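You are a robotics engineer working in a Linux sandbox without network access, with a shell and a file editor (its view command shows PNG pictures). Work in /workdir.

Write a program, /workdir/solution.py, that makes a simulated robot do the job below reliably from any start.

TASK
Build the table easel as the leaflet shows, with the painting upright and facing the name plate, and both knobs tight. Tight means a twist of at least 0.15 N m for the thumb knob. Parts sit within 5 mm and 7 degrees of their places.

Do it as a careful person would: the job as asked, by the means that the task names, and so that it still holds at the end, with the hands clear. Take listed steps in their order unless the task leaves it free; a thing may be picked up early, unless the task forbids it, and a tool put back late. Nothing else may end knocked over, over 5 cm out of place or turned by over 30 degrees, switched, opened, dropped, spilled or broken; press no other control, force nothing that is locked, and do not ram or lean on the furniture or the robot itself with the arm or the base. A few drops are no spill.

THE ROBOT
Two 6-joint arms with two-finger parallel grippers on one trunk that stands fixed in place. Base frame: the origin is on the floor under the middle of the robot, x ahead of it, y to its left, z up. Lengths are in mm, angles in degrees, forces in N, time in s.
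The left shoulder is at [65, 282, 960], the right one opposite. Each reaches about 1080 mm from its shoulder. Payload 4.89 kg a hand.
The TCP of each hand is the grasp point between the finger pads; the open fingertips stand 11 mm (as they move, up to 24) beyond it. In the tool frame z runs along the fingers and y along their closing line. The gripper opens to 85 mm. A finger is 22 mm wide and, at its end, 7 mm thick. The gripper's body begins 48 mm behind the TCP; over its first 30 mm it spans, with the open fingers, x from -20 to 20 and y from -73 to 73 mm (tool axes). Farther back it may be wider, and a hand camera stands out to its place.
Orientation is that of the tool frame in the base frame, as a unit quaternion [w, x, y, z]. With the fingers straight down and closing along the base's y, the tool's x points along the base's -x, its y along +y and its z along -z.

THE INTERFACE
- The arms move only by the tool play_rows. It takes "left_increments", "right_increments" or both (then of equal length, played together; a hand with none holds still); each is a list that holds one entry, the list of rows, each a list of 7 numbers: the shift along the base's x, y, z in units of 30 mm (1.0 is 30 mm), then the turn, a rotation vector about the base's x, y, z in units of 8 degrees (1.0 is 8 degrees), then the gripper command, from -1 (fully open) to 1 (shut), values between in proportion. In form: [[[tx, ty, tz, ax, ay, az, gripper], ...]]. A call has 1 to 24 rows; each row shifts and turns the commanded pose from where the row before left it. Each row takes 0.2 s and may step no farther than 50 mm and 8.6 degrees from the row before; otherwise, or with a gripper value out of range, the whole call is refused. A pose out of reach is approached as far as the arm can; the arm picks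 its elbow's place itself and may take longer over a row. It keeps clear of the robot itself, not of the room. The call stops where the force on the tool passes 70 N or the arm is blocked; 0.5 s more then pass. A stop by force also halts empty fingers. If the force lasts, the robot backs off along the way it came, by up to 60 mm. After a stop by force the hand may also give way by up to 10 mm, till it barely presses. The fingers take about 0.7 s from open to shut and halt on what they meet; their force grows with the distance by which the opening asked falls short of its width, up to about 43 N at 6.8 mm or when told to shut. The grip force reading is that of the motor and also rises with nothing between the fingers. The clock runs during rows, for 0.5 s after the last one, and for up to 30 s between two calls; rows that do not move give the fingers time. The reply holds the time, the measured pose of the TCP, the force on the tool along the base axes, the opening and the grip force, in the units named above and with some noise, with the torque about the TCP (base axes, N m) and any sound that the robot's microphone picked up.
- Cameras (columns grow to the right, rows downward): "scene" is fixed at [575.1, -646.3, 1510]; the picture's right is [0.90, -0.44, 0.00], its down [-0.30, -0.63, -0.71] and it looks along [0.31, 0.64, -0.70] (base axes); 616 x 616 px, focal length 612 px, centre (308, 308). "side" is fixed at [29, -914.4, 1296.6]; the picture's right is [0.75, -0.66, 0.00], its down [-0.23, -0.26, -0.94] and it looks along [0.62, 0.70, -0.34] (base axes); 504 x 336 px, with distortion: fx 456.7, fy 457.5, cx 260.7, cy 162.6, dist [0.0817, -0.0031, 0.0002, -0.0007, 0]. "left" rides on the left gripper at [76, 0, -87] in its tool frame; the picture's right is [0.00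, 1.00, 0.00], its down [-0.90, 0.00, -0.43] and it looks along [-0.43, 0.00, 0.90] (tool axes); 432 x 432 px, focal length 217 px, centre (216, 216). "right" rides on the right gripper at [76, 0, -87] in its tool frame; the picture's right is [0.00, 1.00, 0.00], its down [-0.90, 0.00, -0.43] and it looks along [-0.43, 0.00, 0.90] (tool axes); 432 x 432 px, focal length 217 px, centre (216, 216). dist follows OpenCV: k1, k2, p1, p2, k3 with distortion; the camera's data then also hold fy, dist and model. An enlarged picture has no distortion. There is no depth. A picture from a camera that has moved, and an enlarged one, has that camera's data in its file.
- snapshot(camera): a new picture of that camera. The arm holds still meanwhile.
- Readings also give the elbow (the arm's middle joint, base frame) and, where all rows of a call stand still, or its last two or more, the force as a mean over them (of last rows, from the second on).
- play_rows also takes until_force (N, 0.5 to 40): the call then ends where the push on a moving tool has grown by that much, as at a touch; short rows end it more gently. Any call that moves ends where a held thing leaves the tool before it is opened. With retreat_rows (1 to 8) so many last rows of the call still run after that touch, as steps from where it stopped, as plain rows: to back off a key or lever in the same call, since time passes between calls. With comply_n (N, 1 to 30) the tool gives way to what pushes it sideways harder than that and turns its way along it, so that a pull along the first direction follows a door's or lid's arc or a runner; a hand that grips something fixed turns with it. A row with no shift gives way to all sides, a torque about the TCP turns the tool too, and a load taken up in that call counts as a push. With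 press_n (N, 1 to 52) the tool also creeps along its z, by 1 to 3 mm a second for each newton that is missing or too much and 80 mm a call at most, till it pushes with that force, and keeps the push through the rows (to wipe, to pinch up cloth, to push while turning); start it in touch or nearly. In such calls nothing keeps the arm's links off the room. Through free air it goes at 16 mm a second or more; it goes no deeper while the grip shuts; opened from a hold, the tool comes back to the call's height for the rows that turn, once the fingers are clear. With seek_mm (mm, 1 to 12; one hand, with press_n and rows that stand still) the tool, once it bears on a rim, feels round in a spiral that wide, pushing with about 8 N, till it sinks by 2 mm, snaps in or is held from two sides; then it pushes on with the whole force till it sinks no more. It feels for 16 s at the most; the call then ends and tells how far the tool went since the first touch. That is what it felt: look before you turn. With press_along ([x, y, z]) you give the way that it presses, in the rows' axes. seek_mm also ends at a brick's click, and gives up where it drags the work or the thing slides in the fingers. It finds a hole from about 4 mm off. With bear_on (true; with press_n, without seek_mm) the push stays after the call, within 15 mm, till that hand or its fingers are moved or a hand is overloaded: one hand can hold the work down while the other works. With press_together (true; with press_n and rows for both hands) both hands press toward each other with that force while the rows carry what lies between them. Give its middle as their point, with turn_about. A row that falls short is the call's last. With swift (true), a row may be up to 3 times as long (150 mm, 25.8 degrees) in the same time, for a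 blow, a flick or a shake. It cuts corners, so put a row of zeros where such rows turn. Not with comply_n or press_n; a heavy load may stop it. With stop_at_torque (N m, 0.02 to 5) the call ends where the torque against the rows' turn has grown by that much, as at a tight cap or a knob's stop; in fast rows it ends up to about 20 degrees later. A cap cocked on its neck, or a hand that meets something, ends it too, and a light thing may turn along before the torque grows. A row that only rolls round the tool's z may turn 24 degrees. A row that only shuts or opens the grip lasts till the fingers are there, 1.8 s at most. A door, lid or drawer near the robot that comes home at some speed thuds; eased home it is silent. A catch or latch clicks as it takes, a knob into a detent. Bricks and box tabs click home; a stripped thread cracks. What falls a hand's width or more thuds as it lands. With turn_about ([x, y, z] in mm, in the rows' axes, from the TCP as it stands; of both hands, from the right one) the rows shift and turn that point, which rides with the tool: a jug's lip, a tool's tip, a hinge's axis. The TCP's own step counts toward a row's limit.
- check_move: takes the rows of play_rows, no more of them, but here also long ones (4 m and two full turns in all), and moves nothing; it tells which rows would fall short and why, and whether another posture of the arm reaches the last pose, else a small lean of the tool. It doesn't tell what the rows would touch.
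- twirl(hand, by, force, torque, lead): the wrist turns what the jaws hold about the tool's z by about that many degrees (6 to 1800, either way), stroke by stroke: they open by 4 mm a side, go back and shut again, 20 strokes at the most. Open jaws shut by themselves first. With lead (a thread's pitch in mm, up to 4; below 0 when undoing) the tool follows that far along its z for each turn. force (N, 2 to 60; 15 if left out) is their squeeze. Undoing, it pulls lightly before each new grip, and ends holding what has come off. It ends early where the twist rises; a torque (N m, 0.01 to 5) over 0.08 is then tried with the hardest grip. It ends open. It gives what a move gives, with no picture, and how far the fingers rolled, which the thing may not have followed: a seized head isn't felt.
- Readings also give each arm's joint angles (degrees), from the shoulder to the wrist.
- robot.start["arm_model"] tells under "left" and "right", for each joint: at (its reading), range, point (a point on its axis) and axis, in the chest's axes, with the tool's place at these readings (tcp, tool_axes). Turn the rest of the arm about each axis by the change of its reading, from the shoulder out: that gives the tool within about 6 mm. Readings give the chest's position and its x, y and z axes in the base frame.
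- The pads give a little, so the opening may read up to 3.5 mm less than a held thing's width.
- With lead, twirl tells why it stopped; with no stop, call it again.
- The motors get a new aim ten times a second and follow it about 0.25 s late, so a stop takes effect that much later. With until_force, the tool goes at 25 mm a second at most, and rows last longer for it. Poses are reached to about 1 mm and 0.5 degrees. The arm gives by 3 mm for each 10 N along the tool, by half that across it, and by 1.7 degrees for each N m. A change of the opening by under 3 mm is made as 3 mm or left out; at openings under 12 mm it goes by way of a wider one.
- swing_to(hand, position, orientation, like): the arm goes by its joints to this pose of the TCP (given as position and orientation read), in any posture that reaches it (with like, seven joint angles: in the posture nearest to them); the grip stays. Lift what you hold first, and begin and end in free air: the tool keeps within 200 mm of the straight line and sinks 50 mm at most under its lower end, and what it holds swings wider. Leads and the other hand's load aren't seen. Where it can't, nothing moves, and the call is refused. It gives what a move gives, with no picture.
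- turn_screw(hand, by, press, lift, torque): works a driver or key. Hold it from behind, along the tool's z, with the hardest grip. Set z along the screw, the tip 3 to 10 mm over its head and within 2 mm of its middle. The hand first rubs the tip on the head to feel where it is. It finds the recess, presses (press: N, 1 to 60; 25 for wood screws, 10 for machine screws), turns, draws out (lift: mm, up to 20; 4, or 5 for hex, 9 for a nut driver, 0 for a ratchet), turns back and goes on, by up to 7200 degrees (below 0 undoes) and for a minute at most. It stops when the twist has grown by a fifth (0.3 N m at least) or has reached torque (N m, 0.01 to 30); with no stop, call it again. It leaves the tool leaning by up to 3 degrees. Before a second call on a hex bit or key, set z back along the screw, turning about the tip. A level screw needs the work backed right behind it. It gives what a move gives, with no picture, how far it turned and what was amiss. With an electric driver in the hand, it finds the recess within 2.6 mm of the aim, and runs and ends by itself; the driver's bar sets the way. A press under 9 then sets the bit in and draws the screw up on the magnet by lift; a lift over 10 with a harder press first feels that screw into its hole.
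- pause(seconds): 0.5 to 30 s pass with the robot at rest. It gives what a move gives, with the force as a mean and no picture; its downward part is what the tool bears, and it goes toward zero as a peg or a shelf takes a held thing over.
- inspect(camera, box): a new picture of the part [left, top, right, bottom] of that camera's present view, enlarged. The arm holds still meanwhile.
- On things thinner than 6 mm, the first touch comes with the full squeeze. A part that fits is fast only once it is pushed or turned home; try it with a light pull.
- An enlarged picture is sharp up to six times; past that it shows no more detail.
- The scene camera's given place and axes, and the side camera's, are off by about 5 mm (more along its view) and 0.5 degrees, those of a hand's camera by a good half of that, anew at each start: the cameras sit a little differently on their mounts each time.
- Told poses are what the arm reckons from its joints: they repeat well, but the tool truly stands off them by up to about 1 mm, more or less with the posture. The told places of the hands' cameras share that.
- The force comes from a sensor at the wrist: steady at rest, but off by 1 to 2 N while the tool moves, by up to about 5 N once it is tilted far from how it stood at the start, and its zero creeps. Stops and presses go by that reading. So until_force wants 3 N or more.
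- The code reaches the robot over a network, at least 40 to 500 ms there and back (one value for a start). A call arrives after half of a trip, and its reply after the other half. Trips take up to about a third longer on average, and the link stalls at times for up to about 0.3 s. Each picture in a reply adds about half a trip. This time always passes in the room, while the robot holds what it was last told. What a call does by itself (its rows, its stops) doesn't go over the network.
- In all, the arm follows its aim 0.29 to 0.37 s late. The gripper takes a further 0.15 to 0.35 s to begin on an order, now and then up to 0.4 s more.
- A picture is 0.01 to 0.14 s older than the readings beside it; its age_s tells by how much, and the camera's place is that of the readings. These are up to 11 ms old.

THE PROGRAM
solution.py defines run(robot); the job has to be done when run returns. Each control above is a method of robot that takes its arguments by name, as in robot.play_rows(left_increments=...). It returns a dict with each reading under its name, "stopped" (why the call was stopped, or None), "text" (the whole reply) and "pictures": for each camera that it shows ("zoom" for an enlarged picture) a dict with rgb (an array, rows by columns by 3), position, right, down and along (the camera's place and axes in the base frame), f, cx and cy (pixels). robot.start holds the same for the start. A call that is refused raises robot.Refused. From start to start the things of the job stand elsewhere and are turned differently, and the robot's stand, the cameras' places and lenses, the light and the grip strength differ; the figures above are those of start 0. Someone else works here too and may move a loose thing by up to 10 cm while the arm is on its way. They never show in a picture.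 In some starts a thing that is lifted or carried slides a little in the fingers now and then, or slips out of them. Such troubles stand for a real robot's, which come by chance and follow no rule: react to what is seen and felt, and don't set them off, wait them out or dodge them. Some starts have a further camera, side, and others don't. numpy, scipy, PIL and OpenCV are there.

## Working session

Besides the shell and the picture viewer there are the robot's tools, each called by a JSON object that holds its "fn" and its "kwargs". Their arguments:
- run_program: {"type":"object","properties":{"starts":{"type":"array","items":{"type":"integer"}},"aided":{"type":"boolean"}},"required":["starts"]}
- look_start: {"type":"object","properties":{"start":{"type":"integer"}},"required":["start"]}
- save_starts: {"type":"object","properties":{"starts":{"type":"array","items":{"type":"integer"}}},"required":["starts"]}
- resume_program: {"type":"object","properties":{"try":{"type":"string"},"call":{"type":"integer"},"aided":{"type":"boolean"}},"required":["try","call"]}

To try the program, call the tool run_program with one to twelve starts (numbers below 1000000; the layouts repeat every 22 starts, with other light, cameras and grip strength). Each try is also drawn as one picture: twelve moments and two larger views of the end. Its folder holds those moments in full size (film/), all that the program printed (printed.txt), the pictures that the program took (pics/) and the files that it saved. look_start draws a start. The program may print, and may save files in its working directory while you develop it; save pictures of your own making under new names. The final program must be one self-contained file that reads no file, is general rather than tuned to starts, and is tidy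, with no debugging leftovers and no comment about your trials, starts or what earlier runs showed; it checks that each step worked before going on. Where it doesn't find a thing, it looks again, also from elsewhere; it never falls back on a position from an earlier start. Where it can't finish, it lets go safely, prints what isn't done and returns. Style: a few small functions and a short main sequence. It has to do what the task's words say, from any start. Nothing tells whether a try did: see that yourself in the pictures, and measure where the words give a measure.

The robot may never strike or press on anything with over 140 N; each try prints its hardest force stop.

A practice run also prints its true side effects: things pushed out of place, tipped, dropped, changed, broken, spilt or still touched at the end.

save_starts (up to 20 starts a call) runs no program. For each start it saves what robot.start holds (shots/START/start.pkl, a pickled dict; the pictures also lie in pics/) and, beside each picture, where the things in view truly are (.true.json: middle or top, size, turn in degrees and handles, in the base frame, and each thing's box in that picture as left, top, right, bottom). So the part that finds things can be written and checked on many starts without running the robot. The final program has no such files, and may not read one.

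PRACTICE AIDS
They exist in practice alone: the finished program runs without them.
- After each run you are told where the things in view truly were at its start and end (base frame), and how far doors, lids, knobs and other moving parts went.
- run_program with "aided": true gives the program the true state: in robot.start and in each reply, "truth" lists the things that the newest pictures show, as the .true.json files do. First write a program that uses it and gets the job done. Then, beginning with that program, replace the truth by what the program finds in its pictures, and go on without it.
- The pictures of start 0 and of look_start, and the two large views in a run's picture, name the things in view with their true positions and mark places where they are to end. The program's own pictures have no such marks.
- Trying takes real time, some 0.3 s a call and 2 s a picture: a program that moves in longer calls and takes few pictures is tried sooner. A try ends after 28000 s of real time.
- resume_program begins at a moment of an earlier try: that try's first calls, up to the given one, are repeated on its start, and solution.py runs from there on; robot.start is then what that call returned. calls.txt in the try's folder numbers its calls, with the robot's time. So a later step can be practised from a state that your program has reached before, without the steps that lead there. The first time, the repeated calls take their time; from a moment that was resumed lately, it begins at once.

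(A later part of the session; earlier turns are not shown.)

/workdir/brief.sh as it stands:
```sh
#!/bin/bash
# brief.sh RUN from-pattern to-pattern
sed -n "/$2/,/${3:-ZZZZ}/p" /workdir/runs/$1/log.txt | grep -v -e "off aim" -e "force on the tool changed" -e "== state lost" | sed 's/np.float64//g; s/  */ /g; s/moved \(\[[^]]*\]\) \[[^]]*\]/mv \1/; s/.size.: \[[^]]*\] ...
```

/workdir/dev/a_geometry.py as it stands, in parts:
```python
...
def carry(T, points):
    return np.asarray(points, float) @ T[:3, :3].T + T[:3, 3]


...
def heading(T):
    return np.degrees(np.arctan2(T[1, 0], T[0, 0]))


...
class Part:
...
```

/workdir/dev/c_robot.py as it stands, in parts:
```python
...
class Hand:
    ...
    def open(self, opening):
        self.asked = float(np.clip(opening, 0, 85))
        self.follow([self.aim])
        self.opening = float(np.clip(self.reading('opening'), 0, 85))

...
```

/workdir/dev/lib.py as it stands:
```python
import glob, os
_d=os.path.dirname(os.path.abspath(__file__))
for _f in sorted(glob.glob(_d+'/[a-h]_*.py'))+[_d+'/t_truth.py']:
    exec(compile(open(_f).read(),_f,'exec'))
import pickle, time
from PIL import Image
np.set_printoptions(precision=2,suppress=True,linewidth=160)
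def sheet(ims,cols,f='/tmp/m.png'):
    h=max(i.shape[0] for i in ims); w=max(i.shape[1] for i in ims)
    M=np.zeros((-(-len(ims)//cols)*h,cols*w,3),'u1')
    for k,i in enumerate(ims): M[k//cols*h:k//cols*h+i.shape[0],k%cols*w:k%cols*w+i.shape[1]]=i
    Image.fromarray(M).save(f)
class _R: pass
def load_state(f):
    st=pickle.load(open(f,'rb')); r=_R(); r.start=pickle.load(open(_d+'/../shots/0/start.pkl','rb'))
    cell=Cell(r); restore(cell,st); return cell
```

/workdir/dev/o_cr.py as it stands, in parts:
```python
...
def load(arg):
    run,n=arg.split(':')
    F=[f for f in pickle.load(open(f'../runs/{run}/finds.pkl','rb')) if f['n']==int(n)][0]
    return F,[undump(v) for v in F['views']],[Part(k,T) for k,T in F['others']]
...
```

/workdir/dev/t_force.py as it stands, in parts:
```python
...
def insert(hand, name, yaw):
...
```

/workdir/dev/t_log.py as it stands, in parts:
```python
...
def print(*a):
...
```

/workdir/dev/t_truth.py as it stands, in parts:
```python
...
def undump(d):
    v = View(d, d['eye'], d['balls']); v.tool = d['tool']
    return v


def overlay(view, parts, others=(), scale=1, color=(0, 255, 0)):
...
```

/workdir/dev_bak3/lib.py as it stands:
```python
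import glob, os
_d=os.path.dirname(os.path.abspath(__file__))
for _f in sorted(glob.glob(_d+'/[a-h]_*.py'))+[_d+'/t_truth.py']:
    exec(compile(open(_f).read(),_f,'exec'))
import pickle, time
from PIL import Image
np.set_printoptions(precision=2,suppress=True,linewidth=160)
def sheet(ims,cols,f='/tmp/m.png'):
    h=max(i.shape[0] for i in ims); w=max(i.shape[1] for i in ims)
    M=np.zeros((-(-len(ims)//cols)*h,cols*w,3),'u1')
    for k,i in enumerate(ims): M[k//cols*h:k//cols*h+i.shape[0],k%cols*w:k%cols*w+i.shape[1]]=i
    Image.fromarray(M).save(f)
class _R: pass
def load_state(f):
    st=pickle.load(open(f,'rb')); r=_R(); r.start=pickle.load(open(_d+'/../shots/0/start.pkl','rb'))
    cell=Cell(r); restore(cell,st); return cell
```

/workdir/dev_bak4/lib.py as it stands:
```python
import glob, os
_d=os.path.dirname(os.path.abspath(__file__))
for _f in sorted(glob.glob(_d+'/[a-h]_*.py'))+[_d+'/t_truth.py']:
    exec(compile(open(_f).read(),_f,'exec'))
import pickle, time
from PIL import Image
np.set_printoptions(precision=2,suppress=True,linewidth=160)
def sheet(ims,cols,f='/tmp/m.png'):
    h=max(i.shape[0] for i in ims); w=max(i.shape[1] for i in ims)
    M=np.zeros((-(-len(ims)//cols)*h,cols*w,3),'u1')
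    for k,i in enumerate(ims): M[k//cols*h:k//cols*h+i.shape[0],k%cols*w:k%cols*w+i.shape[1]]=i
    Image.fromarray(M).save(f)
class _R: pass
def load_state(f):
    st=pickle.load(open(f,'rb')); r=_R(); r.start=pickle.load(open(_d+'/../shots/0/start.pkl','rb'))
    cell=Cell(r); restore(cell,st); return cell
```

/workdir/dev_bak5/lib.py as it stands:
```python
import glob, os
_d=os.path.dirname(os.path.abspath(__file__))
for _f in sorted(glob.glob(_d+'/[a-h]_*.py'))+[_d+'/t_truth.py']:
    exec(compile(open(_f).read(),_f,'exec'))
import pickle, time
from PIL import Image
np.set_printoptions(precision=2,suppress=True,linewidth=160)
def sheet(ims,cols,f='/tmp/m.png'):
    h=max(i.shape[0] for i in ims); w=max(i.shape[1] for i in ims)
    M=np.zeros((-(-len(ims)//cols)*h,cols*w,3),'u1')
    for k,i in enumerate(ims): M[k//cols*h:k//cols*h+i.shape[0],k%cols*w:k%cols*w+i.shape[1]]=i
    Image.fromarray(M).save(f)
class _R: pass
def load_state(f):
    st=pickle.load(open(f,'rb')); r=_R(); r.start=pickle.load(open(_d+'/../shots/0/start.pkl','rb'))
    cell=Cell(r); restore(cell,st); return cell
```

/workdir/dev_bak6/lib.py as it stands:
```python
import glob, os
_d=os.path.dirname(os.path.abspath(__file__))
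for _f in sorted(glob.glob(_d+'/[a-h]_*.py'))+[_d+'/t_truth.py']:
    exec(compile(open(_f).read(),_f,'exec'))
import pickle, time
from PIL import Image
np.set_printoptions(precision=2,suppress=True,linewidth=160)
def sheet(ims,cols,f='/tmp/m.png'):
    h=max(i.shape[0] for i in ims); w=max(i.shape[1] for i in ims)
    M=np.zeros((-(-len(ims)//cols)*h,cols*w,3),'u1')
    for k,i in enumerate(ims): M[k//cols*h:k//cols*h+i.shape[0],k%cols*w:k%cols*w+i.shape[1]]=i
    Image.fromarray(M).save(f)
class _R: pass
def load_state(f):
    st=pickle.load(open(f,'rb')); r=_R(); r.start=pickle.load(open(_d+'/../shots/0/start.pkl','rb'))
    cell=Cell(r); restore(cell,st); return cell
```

View /tmp/m.png

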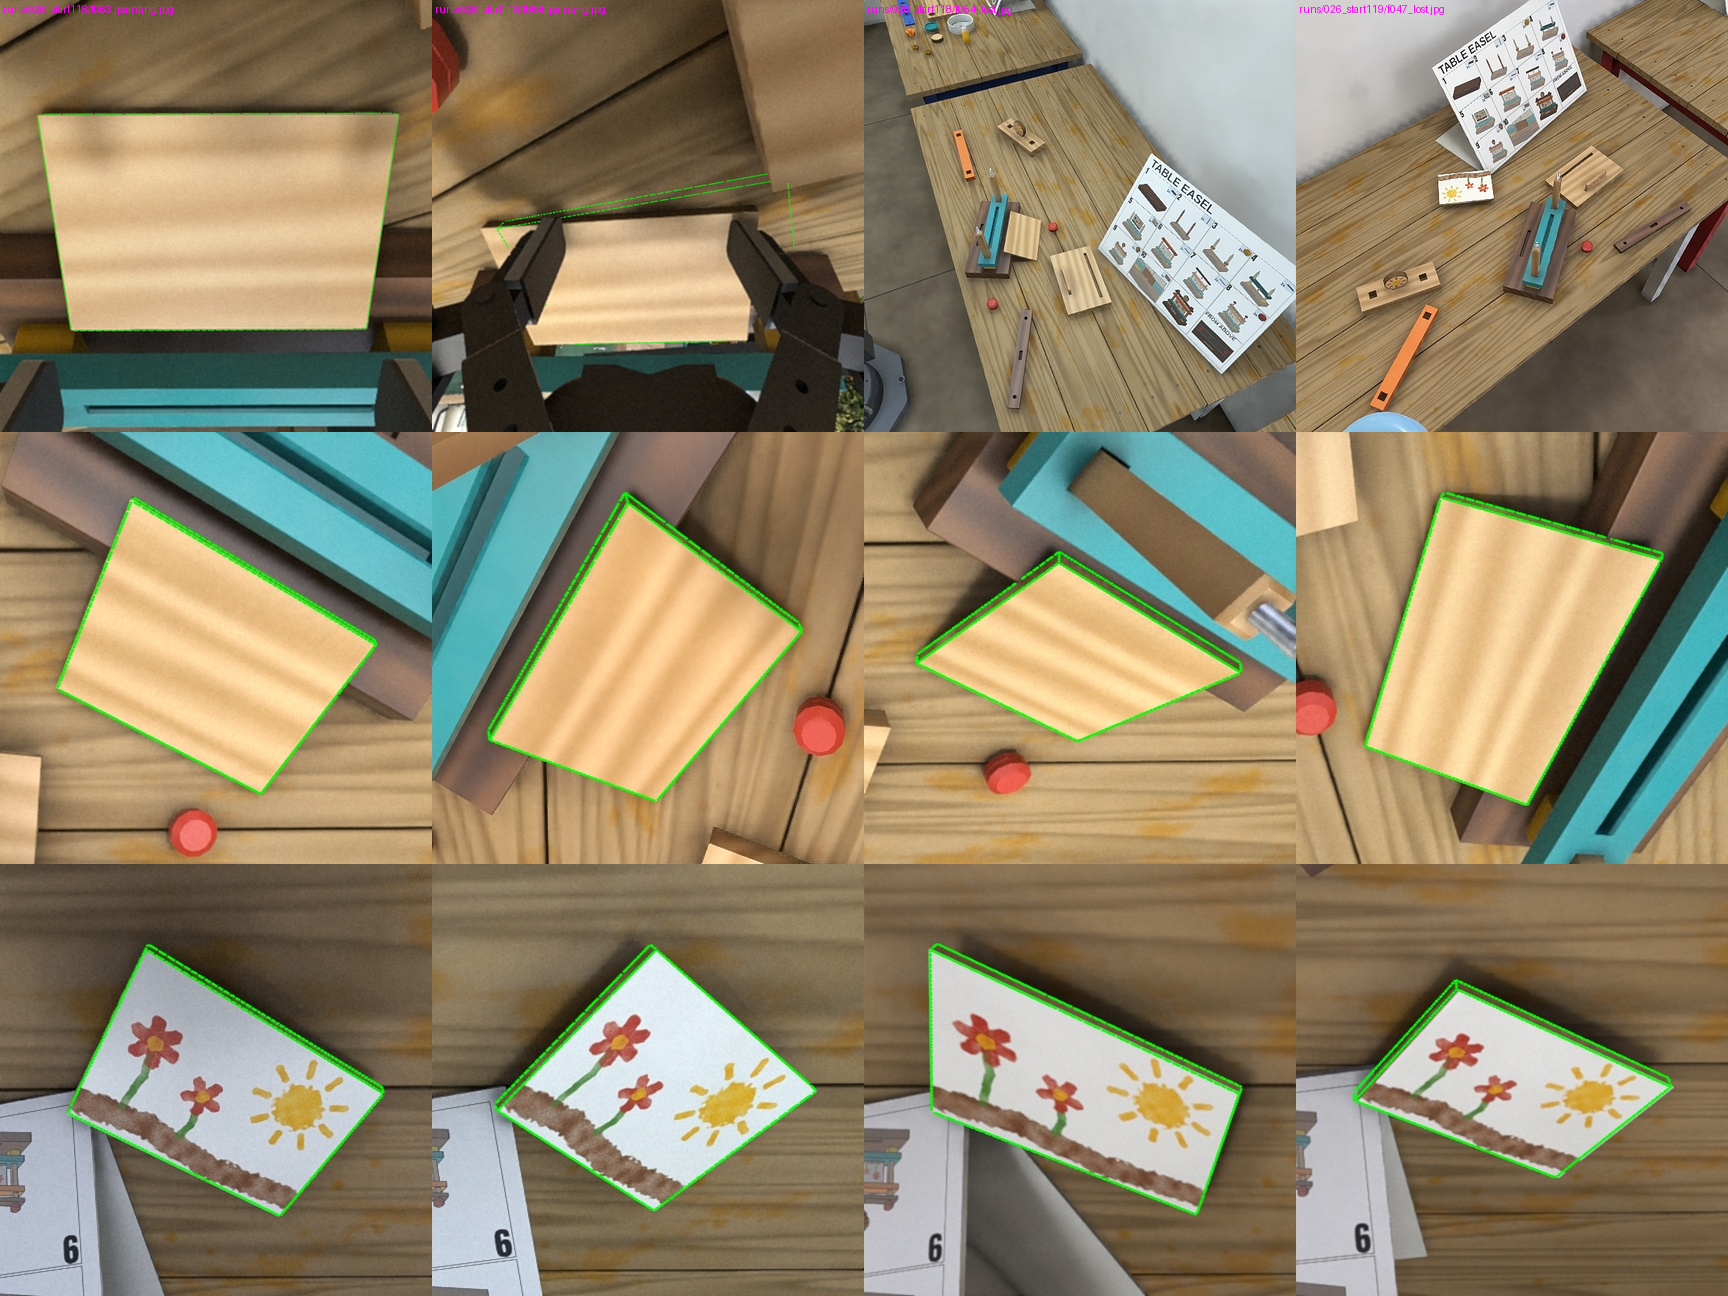

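```bash
cd /workdir/dev; cat > /tmp/j.py <<'E'
import sys; sys.path.insert(0,'/workdir/dev')
from lib import *
F={f['n']:f for f in pickle.load(open('/workdir/runs/026_start124/fits.pkl','rb'))}
for n in (36,37,38):
    f=F[n]; T=f['after']; print(n,'holes bottom',carry(T,[(88,0,0),(-88,0,0)]).round(1).tolist(),'tool',f['views'][0]['tool'][:3,3].round(1), 'cam',f['views'][0]['eye'][:3,3].round())
    print('   posts',[carry(T,(0,0,166)).round(1).tolist() for k,T in f['others'] if k=='post'], [round(heading(T),1) for k,T in f['others'] if k=='post'], heading(f['after']))
f=F[37]; v=undump(f['views'][0]); O=[Part(k,T) for k,T in f['others']]
f2=F[38]; v2=undump(f2['views'][0])
sheet([overlay(w,[p for p in O if p.kind=='post'],O+[Part('ledge',g['after'])],4)[200:800,500:1200] for w,g in ((v,f),(v2,f2))],2)
E
python /tmp/j.py; cd ..; for r in 026_start114 026_start116 020_start27 020_start24; do ./brief.sh $r "pick \(bar\)" "== state bar" | tail -14 | cut -c1-130; done; ./brief.sh 020_start24 "pick ledge" "== state ledge" | tail -16
```

```text
36 holes bottom [[740.6, -10.2, 953.9], [744.2, 165.8, 953.2]] tool [742.1  64.9 980.9] cam [ 742.   14. 1083.]
   posts [[784.3, -129.0, 912.6], [787.5, 47.2, 912.5]] [np.float64(-91.6), np.float64(-91.5)] -91.16240978983227
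37 holes bottom [[783.6, -128.4, 894.1], [785.7, 46.6, 912.3]] tool [784.4 -54.9 928.9] cam [ 784. -107. 1031.]
   posts [[784.3, -129.0, 912.6], [787.5, 47.2, 912.5]] [np.float64(-91.6), np.float64(-91.5)] -90.664853429561
38 holes bottom [[784.3, -129.7, 919.6], [786.7, 45.1, 899.1]] tool [785.2 -52.7 937.6] cam [ 785.  -94. 1044.]
   posts [[784.3, -129.0, 912.6], [787.5, 47.2, 912.5]] [np.float64(-91.6), np.float64(-91.5)] -90.76184976259255
 fit#55 [251] t=496 sight_bearer post q=0.53 mv [ 1.37 -6.44 0.65] err [ 0.64 -3.65 0.64] yaw 98.4/-82.0 z[746.0, 932.0]
 fit#56 [253] t=498 sight_bearer post q=0.91 mv [-0.12 0.42 0.71] err [ 0.22 -1.19 0.66] yaw 98.1/-82.0 z[746.0, 932.0]
 fit#57 [254] t=498 check_hold bar q=0.98 mv [-0.06 -0. -0.01] err [ 0.16 -1.46 0.63] yaw -81.2/-81.0 z[992.0, 1009.0]
  pecks 4.7
 fit#58 [259] t=507 check_hold bar q=0.95 mv [ 0.07 -0.01 0.07] err [ 0.8 -1.76 1.38] yaw -82.1/-82.0 z[873.0, 905.0]
 shortfall 12.6
 fit#59 [262] t=509 check_hold bar q=0.92 mv [ 0.02 0.02 -0.06] err [ 0.64 -1.29 1.39] yaw -81.7/-82.0 z[873.0, 905.0]
 shortfall 12.7
 fit#60 [265] t=512 check_hold bar q=0.90 mv [-0.24 1.49 0.21] err [0.83 0.46 1.92] yaw -81.6/-82.0 z[873.0, 905.0]
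 shortfall 13.3
 fit#61 [268] t=516 check_hold bar q=0.80 mv [-0.05 0.54 -0.18] err [ 0.31 -0.87 1.47] yaw -81.8/-82.0 z[873.0, 905.0]
 shortfall 13.1
 fit#62 [273] t=522 locate bar q=0.69 mv [0.48 0.51 0.12] err [-0.02 -0.31 -3.88] yaw -81.6/-82.0 z[874.0, 905.0]
== state bar call 273 t 522.4
 fit#59 [271] t=577 sight_bearer post q=0.87 mv [ 2.11 -0.35 0.56] err [ 1.79 -0.18 0.56] yaw -82.6/-82.0 z[746.0, 932.0]
 fit#60 [273] t=580 sight_bearer post q=0.83 mv [-0.24 -0.83 1.11] err [0.6 0.44 1.11] yaw -82.3/-82.0 z[746.0, 932.0]
 fit#61 [274] t=580 check_hold bar q=0.95 mv [ 0.05 0.02 -0.08] err [0.7 0.73 1.67] yaw -82.6/97.0 z[954.0, 970.0]
  pecks 5.3
 fit#62 [279] t=590 check_hold bar q=0.97 mv [-0.05 -0.01 -0.02] err [1.2 0.48 2.15] yaw -82.2/98.0 z[874.0, 905.0]
 shortfall 13.2
 fit#63 [282] t=593 check_hold bar q=0.94 mv [ 0.02 0.01 -0. ] err [0.86 1.54 2.44] yaw -82.2/98.0 z[874.0, 905.0]
 shortfall 13.4
 fit#64 [285] t=597 check_hold bar q=0.98 mv [-0.02 -0. -0.01] err [0.81 1.85 2.08] yaw -82.2/98.0 z[874.0, 905.0]
 shortfall 13.3
 fit#65 [288] t=601 check_hold bar q=0.96 mv [-0.02 0. 0.03] err [0.38 1.14 2.13] yaw -82.2/98.0 z[874.0, 905.0]
 shortfall 13.4
 fit#66 [292] t=607 locate bar q=0.70 mv [1.35 0.5 0.14] err [ 0.88 2.72 -3.86] yaw -82.6/98.0 z[874.0, 905.0]
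== state bar call 292 t 606.6
 fit#50 [208] t=428 sight_bearer post q=0.89 mv [-0.18 1.02 0.88] err [0.68 0.66 0.84] yaw -62.3/-152.0 z[746.0, 932.0]
 fit#51 [210] t=430 sight_bearer post q=0.89 mv [-0.11 -0.35 0.94] err [ 0.3 -0.25 0.91] yaw -62.2/-62.0 z[746.0, 932.0]
 fit#52 [211] t=430 check_hold bar q=0.96 mv [0.04 0.02 0.01] err [0.71 0.3 0.67] yaw -62.0/118.0 z[953.0, 969.0]
  pecks 4.7
 fit#53 [216] t=440 check_hold bar q=0.99 mv [-0.05 -0.02 -0.04] err [0.77 0.28 0.87] yaw -62.0/118.0 z[873.0, 905.0]
 shortfall 12.9
 fit#54 [219] t=443 check_hold bar q=0.98 mv [ 0.01 0.01 -0. ] err [0.68 0. 1.01] yaw -62.0/118.0 z[873.0, 905.0]
 shortfall 12.9
 fit#55 [222] t=446 check_hold bar q=0.96 mv [-0.03 -0.02 0.01] err [0.22 0.63 1.07] yaw -62.1/118.0 z[873.0, 905.0]
 shortfall 13.0
 fit#56 [225] t=450 check_hold bar q=0.93 mv [ 0. -0. -0.] err [0.38 0.62 1.28] yaw -62.0/118.0 z[873.0, 905.0]
 shortfall 13.1
 fit#57 [229] t=456 locate bar q=0.69 mv [0.59 0.07 0.18] err [-0.39 0.39 -3.82] yaw -61.8/118.0 z[873.0, 905.0]
== state bar call 229 t 455.8
 fit#36 [142] t=295 check_hold ledge q=0.57 mv [-0. -0.01 -0.55] err [ 23.5 -56.23 -0.62] yaw -66.7/113.0 z[953.0, 972.0]
  pecks 5.5
 fit#37 [148] t=311 check_hold ledge q=0.43 mv [-1.26 -0.52 -0.61] err [ 11.71 -32.37 -71.04] yaw -67.1/113.0 z[776.0, 950.0]
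 shortfall 10.4
 fit#38 [151] t=315 check_hold ledge q=0.44 mv [-0.07 0.06 -0.13] err [ 12.56 -28.86 -65.29] yaw -67.4/113.0 z[774.0, 950.0]
 shortfall 10.6
 fit#39 [154] t=320 check_hold ledge q=0.38 mv [ 0.41 0.1 -0.19] err [ 13.44 -29.31 -71.03] yaw -66.9/113.0 z[773.0, 951.0]
 shortfall 11.0
 fit#40 [157] t=325 check_hold ledge q=0.37 mv [-0.92 -0.36 0.2 ] err [ 11.05 -28.22 -65.65] yaw -68.0/113.0 z[771.0, 950.0]
 shortfall 11.1
 fit#41 [162] t=335 locate ledge q=0.39 mv [ 0.2 5.21 -0.04] err [ 12.49 -24.47 -61.04] yaw -66.7/113.0 z[770.0, 951.0]
 fit#42 [164] t=337 locate ledge q=0.32 mv [ 3.26 -2.56 -0.03] err [ 15.54 -32.23 -61.03] yaw -66.4/113.0 z[770.0, 951.0]
Trying again: the ledge is not in its seat.
 TILTED {'name': 'easel ledge', 'centre': [734.0, 113.0, 860.0], 'yaw': 113.0, 'tilt': 50, 'foot_top_z': [770.0, 951.0]}
 stock [((1.9), 'rail'), ((1.9), 'post 2'), ((1.7), 'painting'), ((1.6), 'knob 1')] 15 table [ 575. -502.5 1015.37 697.5 ]
Not done: ledge, painting, bar, rail, knob 1, knob 2, crest, plate (not found: ledge).
```

View /tmp/m.png

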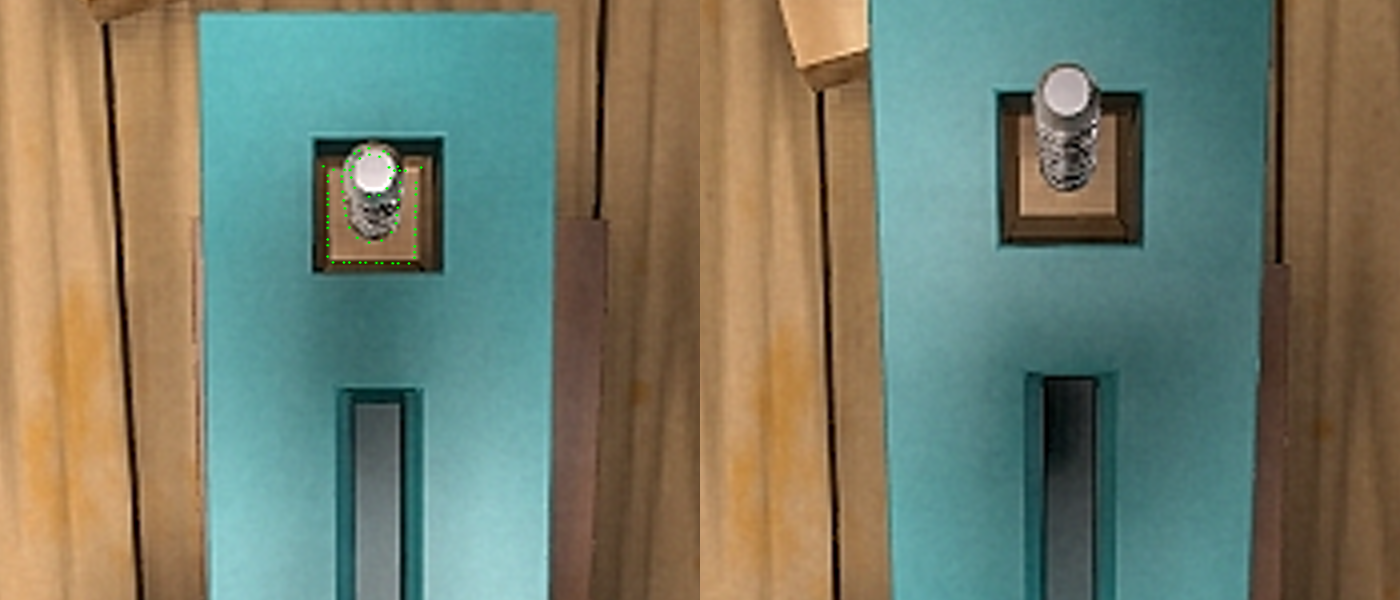

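```bash
cd /workdir; ls runs/026_start125 | grep -v "^f[0-9]" | head -30; for r in 026_start125 020_start6 020_start38 020_start40 020_start26; do echo == $r; tac runs/$r/log.txt | sed '/pick plate/q' | tac | grep -v -e "force on the tool changed" -e shortfall -e "until_force" | sed 's/  */ /g' | cut -c1-170 | awk 'NR==1 || (NR>3 && NR<12) {print} {a[NR]=$0} END{for(i=NR-5;i<=NR-1;i++)print a[i]}'; done
```

```text
calls.txt
film
film.png
finds.pkl
fits.pkl
log.txt
pics
printed.txt
solution.py
state_bar.pkl
state_collar1.pkl
state_collar2.pkl
state_crest.pkl
state_knob1.pkl
state_knob2.pkl
state_ledge.pkl
state_lost38.pkl
state_lost43.pkl
state_lost73.pkl
state_lost85.pkl
state_painting.pkl
state_plate.pkl
state_post1.pkl
state_post2.pkl
state_rail.pkl
state_reloc40.pkl
state_reloc45.pkl
state_reloc48.pkl
state_reloc57.pkl
state_reloc60.pkl
== 026_start125
 pick plate right lean 23 w 70 cost 2.2 at [ 817.98 -371.03 747.95] -111
 fit#123 [602] t=1631 sight_bearer base q=0.77 moved [0.27 0.71 0.2 ] [ 0.15 -0.02 -0.34] err [0.98 0.85 0.2 ] yaw -10.3/-10.0 z[740.0, 770.0]
 fit#124 [603] t=1631 check_hold plate q=0.90 moved [ 0.02 -0. 0.01] [ 0.04 0.07 -0.11] err [ 1.07 0.69 -0.03] yaw -10.0/-10.0 z[792.0, 827.0]
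 [606] off aim [-0.21 0.2 -0.87] [-0.3 0.13 0.38] rest 2 {} F [0.8, 1.0, 0.8]
 peck above seat 10.1
 fit#125 [608] t=1638 check_hold plate q=0.92 moved [-0.02 0. -0. ] [-0. 0.06 0.05] err [0.92 1.49 0.16] yaw -9.9/-10.0 z[770.0, 804.0]
 [610] off aim [ 0.16 -0.15 -0.07] [-0.19 0.04 0.48] rest 2 {} F [1.3, 1.3, 0.1]
 peck above seat 10.1
 fit#126 [612] t=1642 check_hold plate q=0.93 moved [ 0.01 -0.01 0.01] [ 0.01 0.01 -0.05] err [1.13 1.05 0.3 ] yaw -10.0/-10.0 z[770.0, 804.0]
 peck above seat -0.2
 fit#140 [666] t=1706 check_hold plate q=0.95 moved [-0.13 -0.08 0.05] [0.01 0.06 0.06] err [1.64 0.72 0.08] yaw -10.0/-10.0 z[760.0, 794.0]
 [669] off aim [-0.35 0.03 -0.19] [-0.27 -0.07 0.35] rest 2 {} F [1.0, 1.6, 0.1]
 fit#141 [670] t=1711 locate plate q=0.86 moved [ 0.03 0.78 -0.39] [ 0.02 -0.01 0.39] err [ 1.75 0.65 -0.17] yaw -9.9/-10.0 z[760.0, 794.0]
== state plate call 670 t 1711.2
== 020_start6
 pick plate right lean 22 at [ 881.15 -381.95 747.71] -86
 fit#98 [438] t=1135 sight_bearer base q=0.84 moved [-2.04 -0.64 0.38] [ 0.05 -0.22 0.3 ] err [-0.45 0.21 0.38] yaw -79.1/-79.0 z[740.0, 770.0]
 fit#99 [439] t=1135 check_hold plate q=0.91 moved [ 0.09 -0.02 -0.07] [ 0.13 0.12 -0.06] err [ 0.59 0.01 -0.45] yaw -79.6/-80.0 z[793.0, 827.0]
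 peck above seat 9.6
 fit#100 [444] t=1142 check_hold plate q=0.95 moved [-0.02 0.05 0.01] [ 0.08 -0. 0.01] err [ 0.78 -0.44 0.17] yaw -79.2/-79.0 z[770.0, 804.0]
 peck above seat 8.9
 fit#101 [448] t=1148 check_hold plate q=0.95 moved [ 0.01 -0.05 -0.01] [-0.05 0.02 0.07] err [ 0.41 -0.56 -0.1 ] yaw -79.0/-79.0 z[770.0, 804.0]
 peck above seat 9.6
 fit#102 [452] t=1153 check_hold plate q=0.89 moved [ 0. 0.01 -0.01] [ 0.01 0.02 -0.08] err [ 0.48 0.25 -0.14] yaw -79.1/-79.0 z[770.0, 804.0]
 fit#111 [486] t=1198 check_hold plate q=0.93 moved [-0.01 0.03 0. ] [0.04 0.02 0.01] err [ 0.62 -0.11 0.09] yaw -79.1/-79.0 z[770.0, 804.0]
 peck above seat -0.3
 fit#112 [490] t=1204 check_hold plate q=0.89 moved [-0.31 -0.08 0. ] [-0.17 0.88 0.01] err [ 0.68 -0.58 -0.09] yaw -79.1/-79.0 z[760.0, 794.0]
 fit#113 [494] t=1210 locate plate q=0.84 moved [ 0.83 -0.39 -0.35] [ 0.04 -0.12 -0.34] err [ 0.27 -0.22 -0.25] yaw -79.5/-79.0 z[760.0, 794.0]
== state plate call 494 t 1209.9
== 020_start38
 pick plate right lean 22 at [ 776.62 -348.93 747.86] -76
 [350] off aim [ 0.31 -0.14 0.85] [-0.05 0.4 -0.07] rest 2 {} F [-0.2, -0.4, -1.0]
 fit#89 [352] t=950 sight_bearer base q=0.78 moved [-1.89 0.53 -0.17] [-0.1 0.01 -0.09] err [ 0.25 0.26 -0.17] yaw -66.4/-67.0 z[740.0, 770.0]
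 fit#90 [353] t=950 check_hold plate q=0.88 moved [ 0.11 -0.13 -0.03] [-0.17 -0.03 0.07] err [ 1.01 0.66 -0.47] yaw -66.2/-66.0 z[793.0, 827.0]
 [356] off aim [ 0.41 -0.21 0.84] [-0.02 0.28 -0.3 ] rest 2 {} F [0.4, 0.7, -0.7]
 peck above seat 10.2
 fit#91 [358] t=958 check_hold plate q=0.93 moved [-0.01 -0.01 0. ] [-0.03 0. -0.03] err [ 0.36 0. -0.23] yaw -66.7/-67.0 z[770.0, 804.0]
 [360] off aim [-0.31 -0.72 0.18] [-0.05 0.29 -0.43] rest 2 {} F [-0.1, 1.3, -1.0]
 peck above seat 10.1
 peck above seat 0.1
 fit#99 [388] t=997 check_hold plate q=0.86 moved [-0. 0.01 0. ] [0.01 0.01 0.02] err [ 1.23 0.02 -0.29] yaw -66.6/-67.0 z[760.0, 794.0]
 [391] off aim [ 0.06 -0.3 -0.05] [ 0.06 0.31 -0.43] rest 2 {} F [0.3, 1.0, -0.5]
 fit#100 [392] t=1003 locate plate q=0.88 moved [ 0.45 -0.2 -0.34] [ 0.05 -0.07 -0.32] err [ 0.5 -0.12 -0.34] yaw -66.7/-67.0 z[760.0, 794.0]
== state plate call 392 t 1003.2
== 020_start40
 pick plate right lean 22 at [ 843.05 -260.13 748.02] -68
 fit#86 [333] t=891 sight_bearer base q=0.82 moved [-0. -0.14 0.48] [-0.04 -0.05 -0.05] err [ 0.05 -0.75 0.48] yaw -46.2/-46.0 z[740.0, 770.0]
 fit#87 [334] t=891 check_hold plate q=0.94 moved [-0.01 -0.06 0.05] [ 0.14 0.01 -0.04] err [ 0.14 0.6 -0.1 ] yaw -46.3/-46.0 z[789.0, 824.0]
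 peck above seat 9.9
 fit#88 [339] t=899 check_hold plate q=0.94 moved [ 0.01 -0. -0. ] [0.01 0.01 0.05] err [0.62 0.57 0.23] yaw -46.3/-46.0 z[770.0, 804.0]
 peck above seat 9.4
 fit#89 [343] t=904 check_hold plate q=0.95 moved [-0.01 0.05 -0. ] [ 0.06 -0.01 0. ] err [ 0.77 -0.32 -0.01] yaw -46.4/-46.0 z[770.0, 804.0]
 peck above seat 10.1
 fit#90 [347] t=909 check_hold plate q=0.94 moved [ 0.02 -0.03 0.01] [ 0. -0.02 0.05] err [0.86 0.17 0.39] yaw -46.3/-46.0 z[770.0, 804.0]
 fit#95 [365] t=930 check_hold plate q=0.92 moved [-0.01 0.01 -0. ] [0.02 0.03 0.02] err [0.61 0.2 0.31] yaw -46.3/-46.0 z[770.0, 804.0]
 peck above seat -0.1
 fit#96 [369] t=935 check_hold plate q=0.94 moved [-0.01 0.03 -0.01] [0.03 0.04 0.06] err [ 0.86 -0.24 0.09] yaw -46.3/-46.0 z[760.0, 794.0]
 fit#97 [373] t=941 locate plate q=0.82 moved [ 0.4 0.3 -0.38] [ 0.09 -0.05 0.04] err [ 0.47 -0.43 0.17] yaw -46.2/-46.0 z[760.0, 794.0]
== state plate call 373 t 940.9
== 020_start26
 pick plate left lean -36 at [ 803.87 -151.02 748.19] -62
 fit#98 [397] t=1077 sight_bearer base q=0.93 moved [0.98 0.62 0.46] [ 0.15 -0.17 -0.09] err [0.11 0. 0.46] yaw 128.9/129.0 z[740.0, 770.0]
 fit#99 [398] t=1077 check_hold plate q=0.67 moved [-0.01 0.03 -0.02] [ 0.02 0.01 -0.1 ] err [-0.58 -0.57 -0.36] yaw 128.8/129.0 z[789.0, 823.0]
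 peck above seat 8.7
 fit#100 [403] t=1086 check_hold plate q=0.81 moved [-0.18 -0.15 0.02] [-0.24 0.3 -0.05] err [-1.61 -1.65 -0.98] yaw 128.7/129.0 z[770.0, 804.0]
 [405] off aim [0.55 0.25 0.28] [-0.31 0.21 0.16] rest 2 {} F [1.3, 0.8, 0.2]
 peck above seat 9.0
 fit#101 [407] t=1092 check_hold plate q=0.78 moved [-0. -0.01 -0.01] [-0.02 0.01 0.04] err [-1.69 -2.17 -1.51] yaw 129.0/129.0 z[770.0, 805.0]
 [409] off aim [-0.01 0.55 -0.46] [-0.23 0.34 0.24] rest 2 {} F [0.2, 0.3, -0.7]
 fit#106 [424] t=1113 check_hold plate q=0.91 moved [ 0. 0.01 -0. ] [ 0.01 -0.02 0.05] err [ 0.27 0.43 -1.08] yaw 129.1/129.0 z[793.0, 827.0]
 peck above seat -0.7
 fit#107 [429] t=1122 check_hold plate q=0.99 moved [ 0.07 0.06 -0.02] [ 0.08 -0.08 0.02] err [ 0.5 0.68 -0.9 ] yaw 129.0/129.0 z[760.0, 794.0]
 fit#108 [433] t=1128 locate plate q=0.86 moved [ 0.85 0.19 -0.12] [-0.05 0.03 -0.08] err [0.38 0.44 0.04] yaw 128.9/129.0 z[760.0, 794.0]
== state plate call 433 t 1127.5
```

```bash
cd /workdir; sed -n '/pick painting/,/Trying/p' runs/020_start38/log.txt | grep -v -e "force on the tool changed" -e "until_force" | sed 's/  */ /g' | cut -c1-170 | head -50;  sed -n '/pick painting/,/== state/p' runs/026_start115/log.txt | grep -v -e "force on the tool changed" -e "until_force" | sed 's/  */ /g' | cut -c1-170 | head -30
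```

```text
 pick painting right lean 0 at [ 844.48 -331.64 746.84] -76
 fit#39 [154] t=319 locate painting q=0.97 moved [1.18 1.14 0.08] [ 0.01 0.03 -0.2 ] err [1.09 1.25 0.92] yaw -75.9/-76.0 z[746.0, 836.0]
 fit#40 [156] t=322 take painting q=0.95 moved [ 0.33 0.08 -0.05] [-0.05 -0.01 -0.17] err [1.41 1.38 0.87] yaw -76.1/-76.0 z[746.0, 836.0]
 [161] off aim [ 0.06 -0.02 0.64] [-0.28 -0.23 -0.18] rest 2 {} F [-0.2, 0.4, -0.5]
 fit#41 [163] t=333 sight_bearer ledge q=0.95 moved [-0.17 0.07 0.09] [-0.13 -0.1 -0.05] err [0.57 1.48 0.09] yaw 113.8/114.0 z[790.0, 808.0]
 fit#42 [164] t=333 check_hold painting q=0.82 moved [-0.82 0.43 0.26] [ 0.41 0.07 -0.47] err [ 3.48 -5.29 16.58] yaw -66.7/-66.0 z[810.0, 901.0]
 [167] off aim [-0.34 0.76 4.5 ] [-0.15 -0.31 -0.12] rest 2 {} F [-1.6, 2.3, 8.1]
 peck above seat 19.9
 fit#43 [169] t=344 check_hold painting q=0.84 moved [-0.29 1.48 0.97] [0.93 0.42 0.67] err [ 3.31 -3.38 14.73] yaw -65.6/-66.0 z[796.0, 899.0]
 shortfall 20.9
 [171] off aim [-0.64 0.33 4.41] [ 0.02 -0.02 0.15] rest 2 {} F [-1.2, 1.3, 7.4]
 peck above seat 19.8
 fit#44 [173] t=349 check_hold painting q=0.85 moved [ 0.16 0.02 -0.04] [-0.03 -0.02 0.15] err [ 3.32 -2.36 13.48] yaw -66.0/-66.0 z[798.0, 900.0]
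 shortfall 22.9
 [175] off aim [ 0.05 -0.56 3.8 ] [ 0.31 -0.38 0.16] rest 2 {} F [0.6, -1.0, 6.1]
 peck above seat 19.4
 fit#45 [177] t=354 check_hold painting q=0.74 moved [-0.05 0.13 0.1 ] [0.09 0.04 0.03] err [ 2.49 -2.7 13.67] yaw -66.0/-66.0 z[796.0, 898.0]
 shortfall 20.2
 [179] off aim [-0.55 0.75 3.27] [0.17 0.07 0.3 ] rest 2 {} F [-1.8, 1.3, 7.3]
 peck above seat 18.7
 fit#46 [181] t=359 check_hold painting q=0.85 moved [ 0.92 -1.78 -1.46] [-1.19 -0.52 -0.18] err [ 2.92 -3.73 11.92] yaw -66.1/-66.0 z[797.0, 899.0]
 shortfall 18.9
 [183] off aim [ 0.07 -0.44 1.95] [ 0.07 -0.21 0.04] rest 2 {} F [-0.2, -0.9, 2.7]
 peck above seat 17.8
 fit#47 [185] t=364 check_hold painting q=0.92 moved [-0.21 -0.2 -0.14] [-0.14 0.15 -0.2 ] err [1.19 1.12 0.86] yaw -66.3/-66.0 z[796.0, 898.0]
 shortfall 14.0
 fit#48 [189] t=369 sight_bearer ledge q=0.94 moved [ 0.11 0.4 -0.02] [-0.11 -0.06 -0.09] err [ 0.68 0.87 -0.02] yaw 113.7/114.0 z[790.0, 808.0]
 fit#49 [190] t=369 check_hold painting q=0.92 moved [0.06 0.04 0.02] [ 0.09 -0.05 -0.03] err [1.09 0.13 0.82] yaw -66.4/-66.0 z[820.0, 914.0]
 peck above seat 0.7
 fit#50 [195] t=378 check_hold painting q=0.89 moved [-0.89 1.5 1.38] [0.8 0.44 0.14] err [1.27 2.5 2.7 ] yaw -66.2/-66.0 z[796.0, 886.0]
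 shortfall 5.4
 [196] off aim [-0.51 -0.55 1.09] [ 0.2 0.08 -0.04] rest 1 {} F [-1.3, -0.2, 2.0]
 fit#51 [198] t=382 check_hold painting q=0.81 moved [-0.67 0.08 0.3 ] [0.09 0.41 0.04] err [0.13 3.6 5.07] yaw -66.2/-66.0 z[796.0, 886.0]
 shortfall 9.4
 [199] off aim [ 0.28 -1.27 1.6 ] [-0.15 0.06 -0.07] rest 1 {} F [-0.6, -1.9, 4.1]
 fit#52 [201] t=386 check_hold painting q=0.81 moved [-2. 2.82 2.72] [1.32 0.87 0.11] err [-1.68 7.75 8.87] yaw -66.0/-66.0 z[796.0, 886.0]
 shortfall 15.1
 [202] off aim [ 1.18 -2.09 2.58] [-0.07 -0.33 0.13] rest 1 {} F [-0.9, 0.7, 1.6]
 fit#53 [204] t=390 check_hold painting q=0.84 moved [-0.78 1.13 1.05] [ 0.44 0.27 -0.04] err [-3.04 10.98 12.08] yaw -65.8/-66.0 z[796.0, 886.0]
 shortfall 19.7
 [207] off aim [ 1.62 -2.17 1.24] [-0.25 -0.38 -0.46] rest 2 {} F [-0.9, 0.8, -0.5]
 fit#54 [209] t=397 locate painting q=1.00 moved [-0.83 1.49 0.09] [ 0.03 -0.04 -0.12] err [0.82 0.33 0.09] yaw -66.4/-66.0 z[796.0, 886.0]
== state painting call 209 t 396.6
 pick bar right lean 0 at [682.22 191.02 740.86] 34
 fit#55 [211] t=402 locate bar q=0.98 moved [-1.61 -1.07 -0.02] [-0.06 0.07 0.06] err [-0.38 -0.06 0.84] yaw 34.3/-146.0 z[740.0, 756.0]
 fit#56 [213] t=404 take bar q=1.00 moved [ 0.03 -0.04 -0.17] [ 0.02 -0.03 -0.02] err [-0.35 -0.1 0.67] yaw 34.3/-146.0 z[740.0, 756.0]
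 [218] off aim [ 0.06 0.34 -0.08] [0.03 0.25 0.52] rest 2 {} F [-0.1, 1.1, -0.6]
 fit#57 [219] t=416 sight_bearer post q=0.93 moved [0.18 0.74 0.16] [-0.63 -0.18 -0.87] err [0.54 0.71 0.15] yaw 23.6/-156.0 z[746.0, 932.0]
 [220] off aim [-0.84 0.26 -0.18] [0.13 0.19 0.52] rest 2 {} F [-0.2, 0.0, -0.1]
 fit#58 [221] t=419 sight_bearer post q=0.88 moved [-0.47 -0.13 0.81] [-1.19 0.78 -0.01] err [0.43 1.15 0.78] yaw 113.7/-66.0 z[746.0, 932.0]
 pick painting right lean 0 w 6 cost 0.0 at [ 886.08 -221.87 746.21] -77
 [154] off aim [ 0.53 1.61 -0.27] [-0.09 -0.22 0.07] rest 2 {} F [-0.3, -0.3, 0.0]
 fit#39 [156] t=329 locate painting q=0.95 moved [ 0.35 -1.34 -0.01] [-0.01 -0.03 -0.05] err [ 0.25 -1.12 0.2 ] yaw -77.2/-77.0 z[746.0, 836.0]
 fit#40 [158] t=332 take painting q=0.88 moved [ 0.3 -0.17 0.02] [-0.05 0. -0.05] err [ 0.54 -1.24 0.21] yaw -77.3/-77.0 z[746.0, 836.0]
 [159] off aim [ 0.3 -0.47 0.22] [-0.24 0.27 0.18] rest 1 {} F [-0.4, -0.1, 0.3]
 fit#41 [165] t=344 sight_bearer ledge q=0.89 moved [ 0.76 -0.76 -0.65] [-0.12 -0.23 -0.11] err [ 0.29 0.01 -0.65] yaw 118.0/-62.0 z[790.0, 808.0]
 fit#42 [166] t=344 check_hold painting q=0.94 moved [0.01 0.01 0. ] [-0.08 -0.04 0. ] err [ 0.49 -0.6 1.24] yaw -61.7/-62.0 z[829.0, 921.0]
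 peck above seat 11.1
 fit#43 [171] t=354 check_hold painting q=0.94 moved [-0.04 -0.02 0. ] [-0.07 -0.03 -0.08] err [ 0.93 -0.06 1.05] yaw -61.9/-62.0 z[803.0, 899.0]
 shortfall 14.0
 peck above seat 12.3
 fit#44 [175] t=359 check_hold painting q=0.96 moved [-0.1 -0.06 0.01] [-0.01 0.07 -0. ] err [0.44 0.04 1.34] yaw -61.9/-62.0 z[807.0, 898.0]
 shortfall 12.6
 peck above seat 4.9
 fit#45 [179] t=365 check_hold painting q=0.99 moved [ 0.03 -0.1 -0.07] [-0.06 -0. 0.07] err [0.77 0.21 1.22] yaw -61.8/-62.0 z[796.0, 886.0]
 shortfall 2.0
 fit#46 [183] t=371 locate painting q=1.00 moved [-0.98 -2.98 0.1 ] [0. 0.01 0.06] err [ 0.33 -0.97 0.1 ] yaw -61.9/-62.0 z[796.0, 886.0]
== state painting call 183 t 370.6
```

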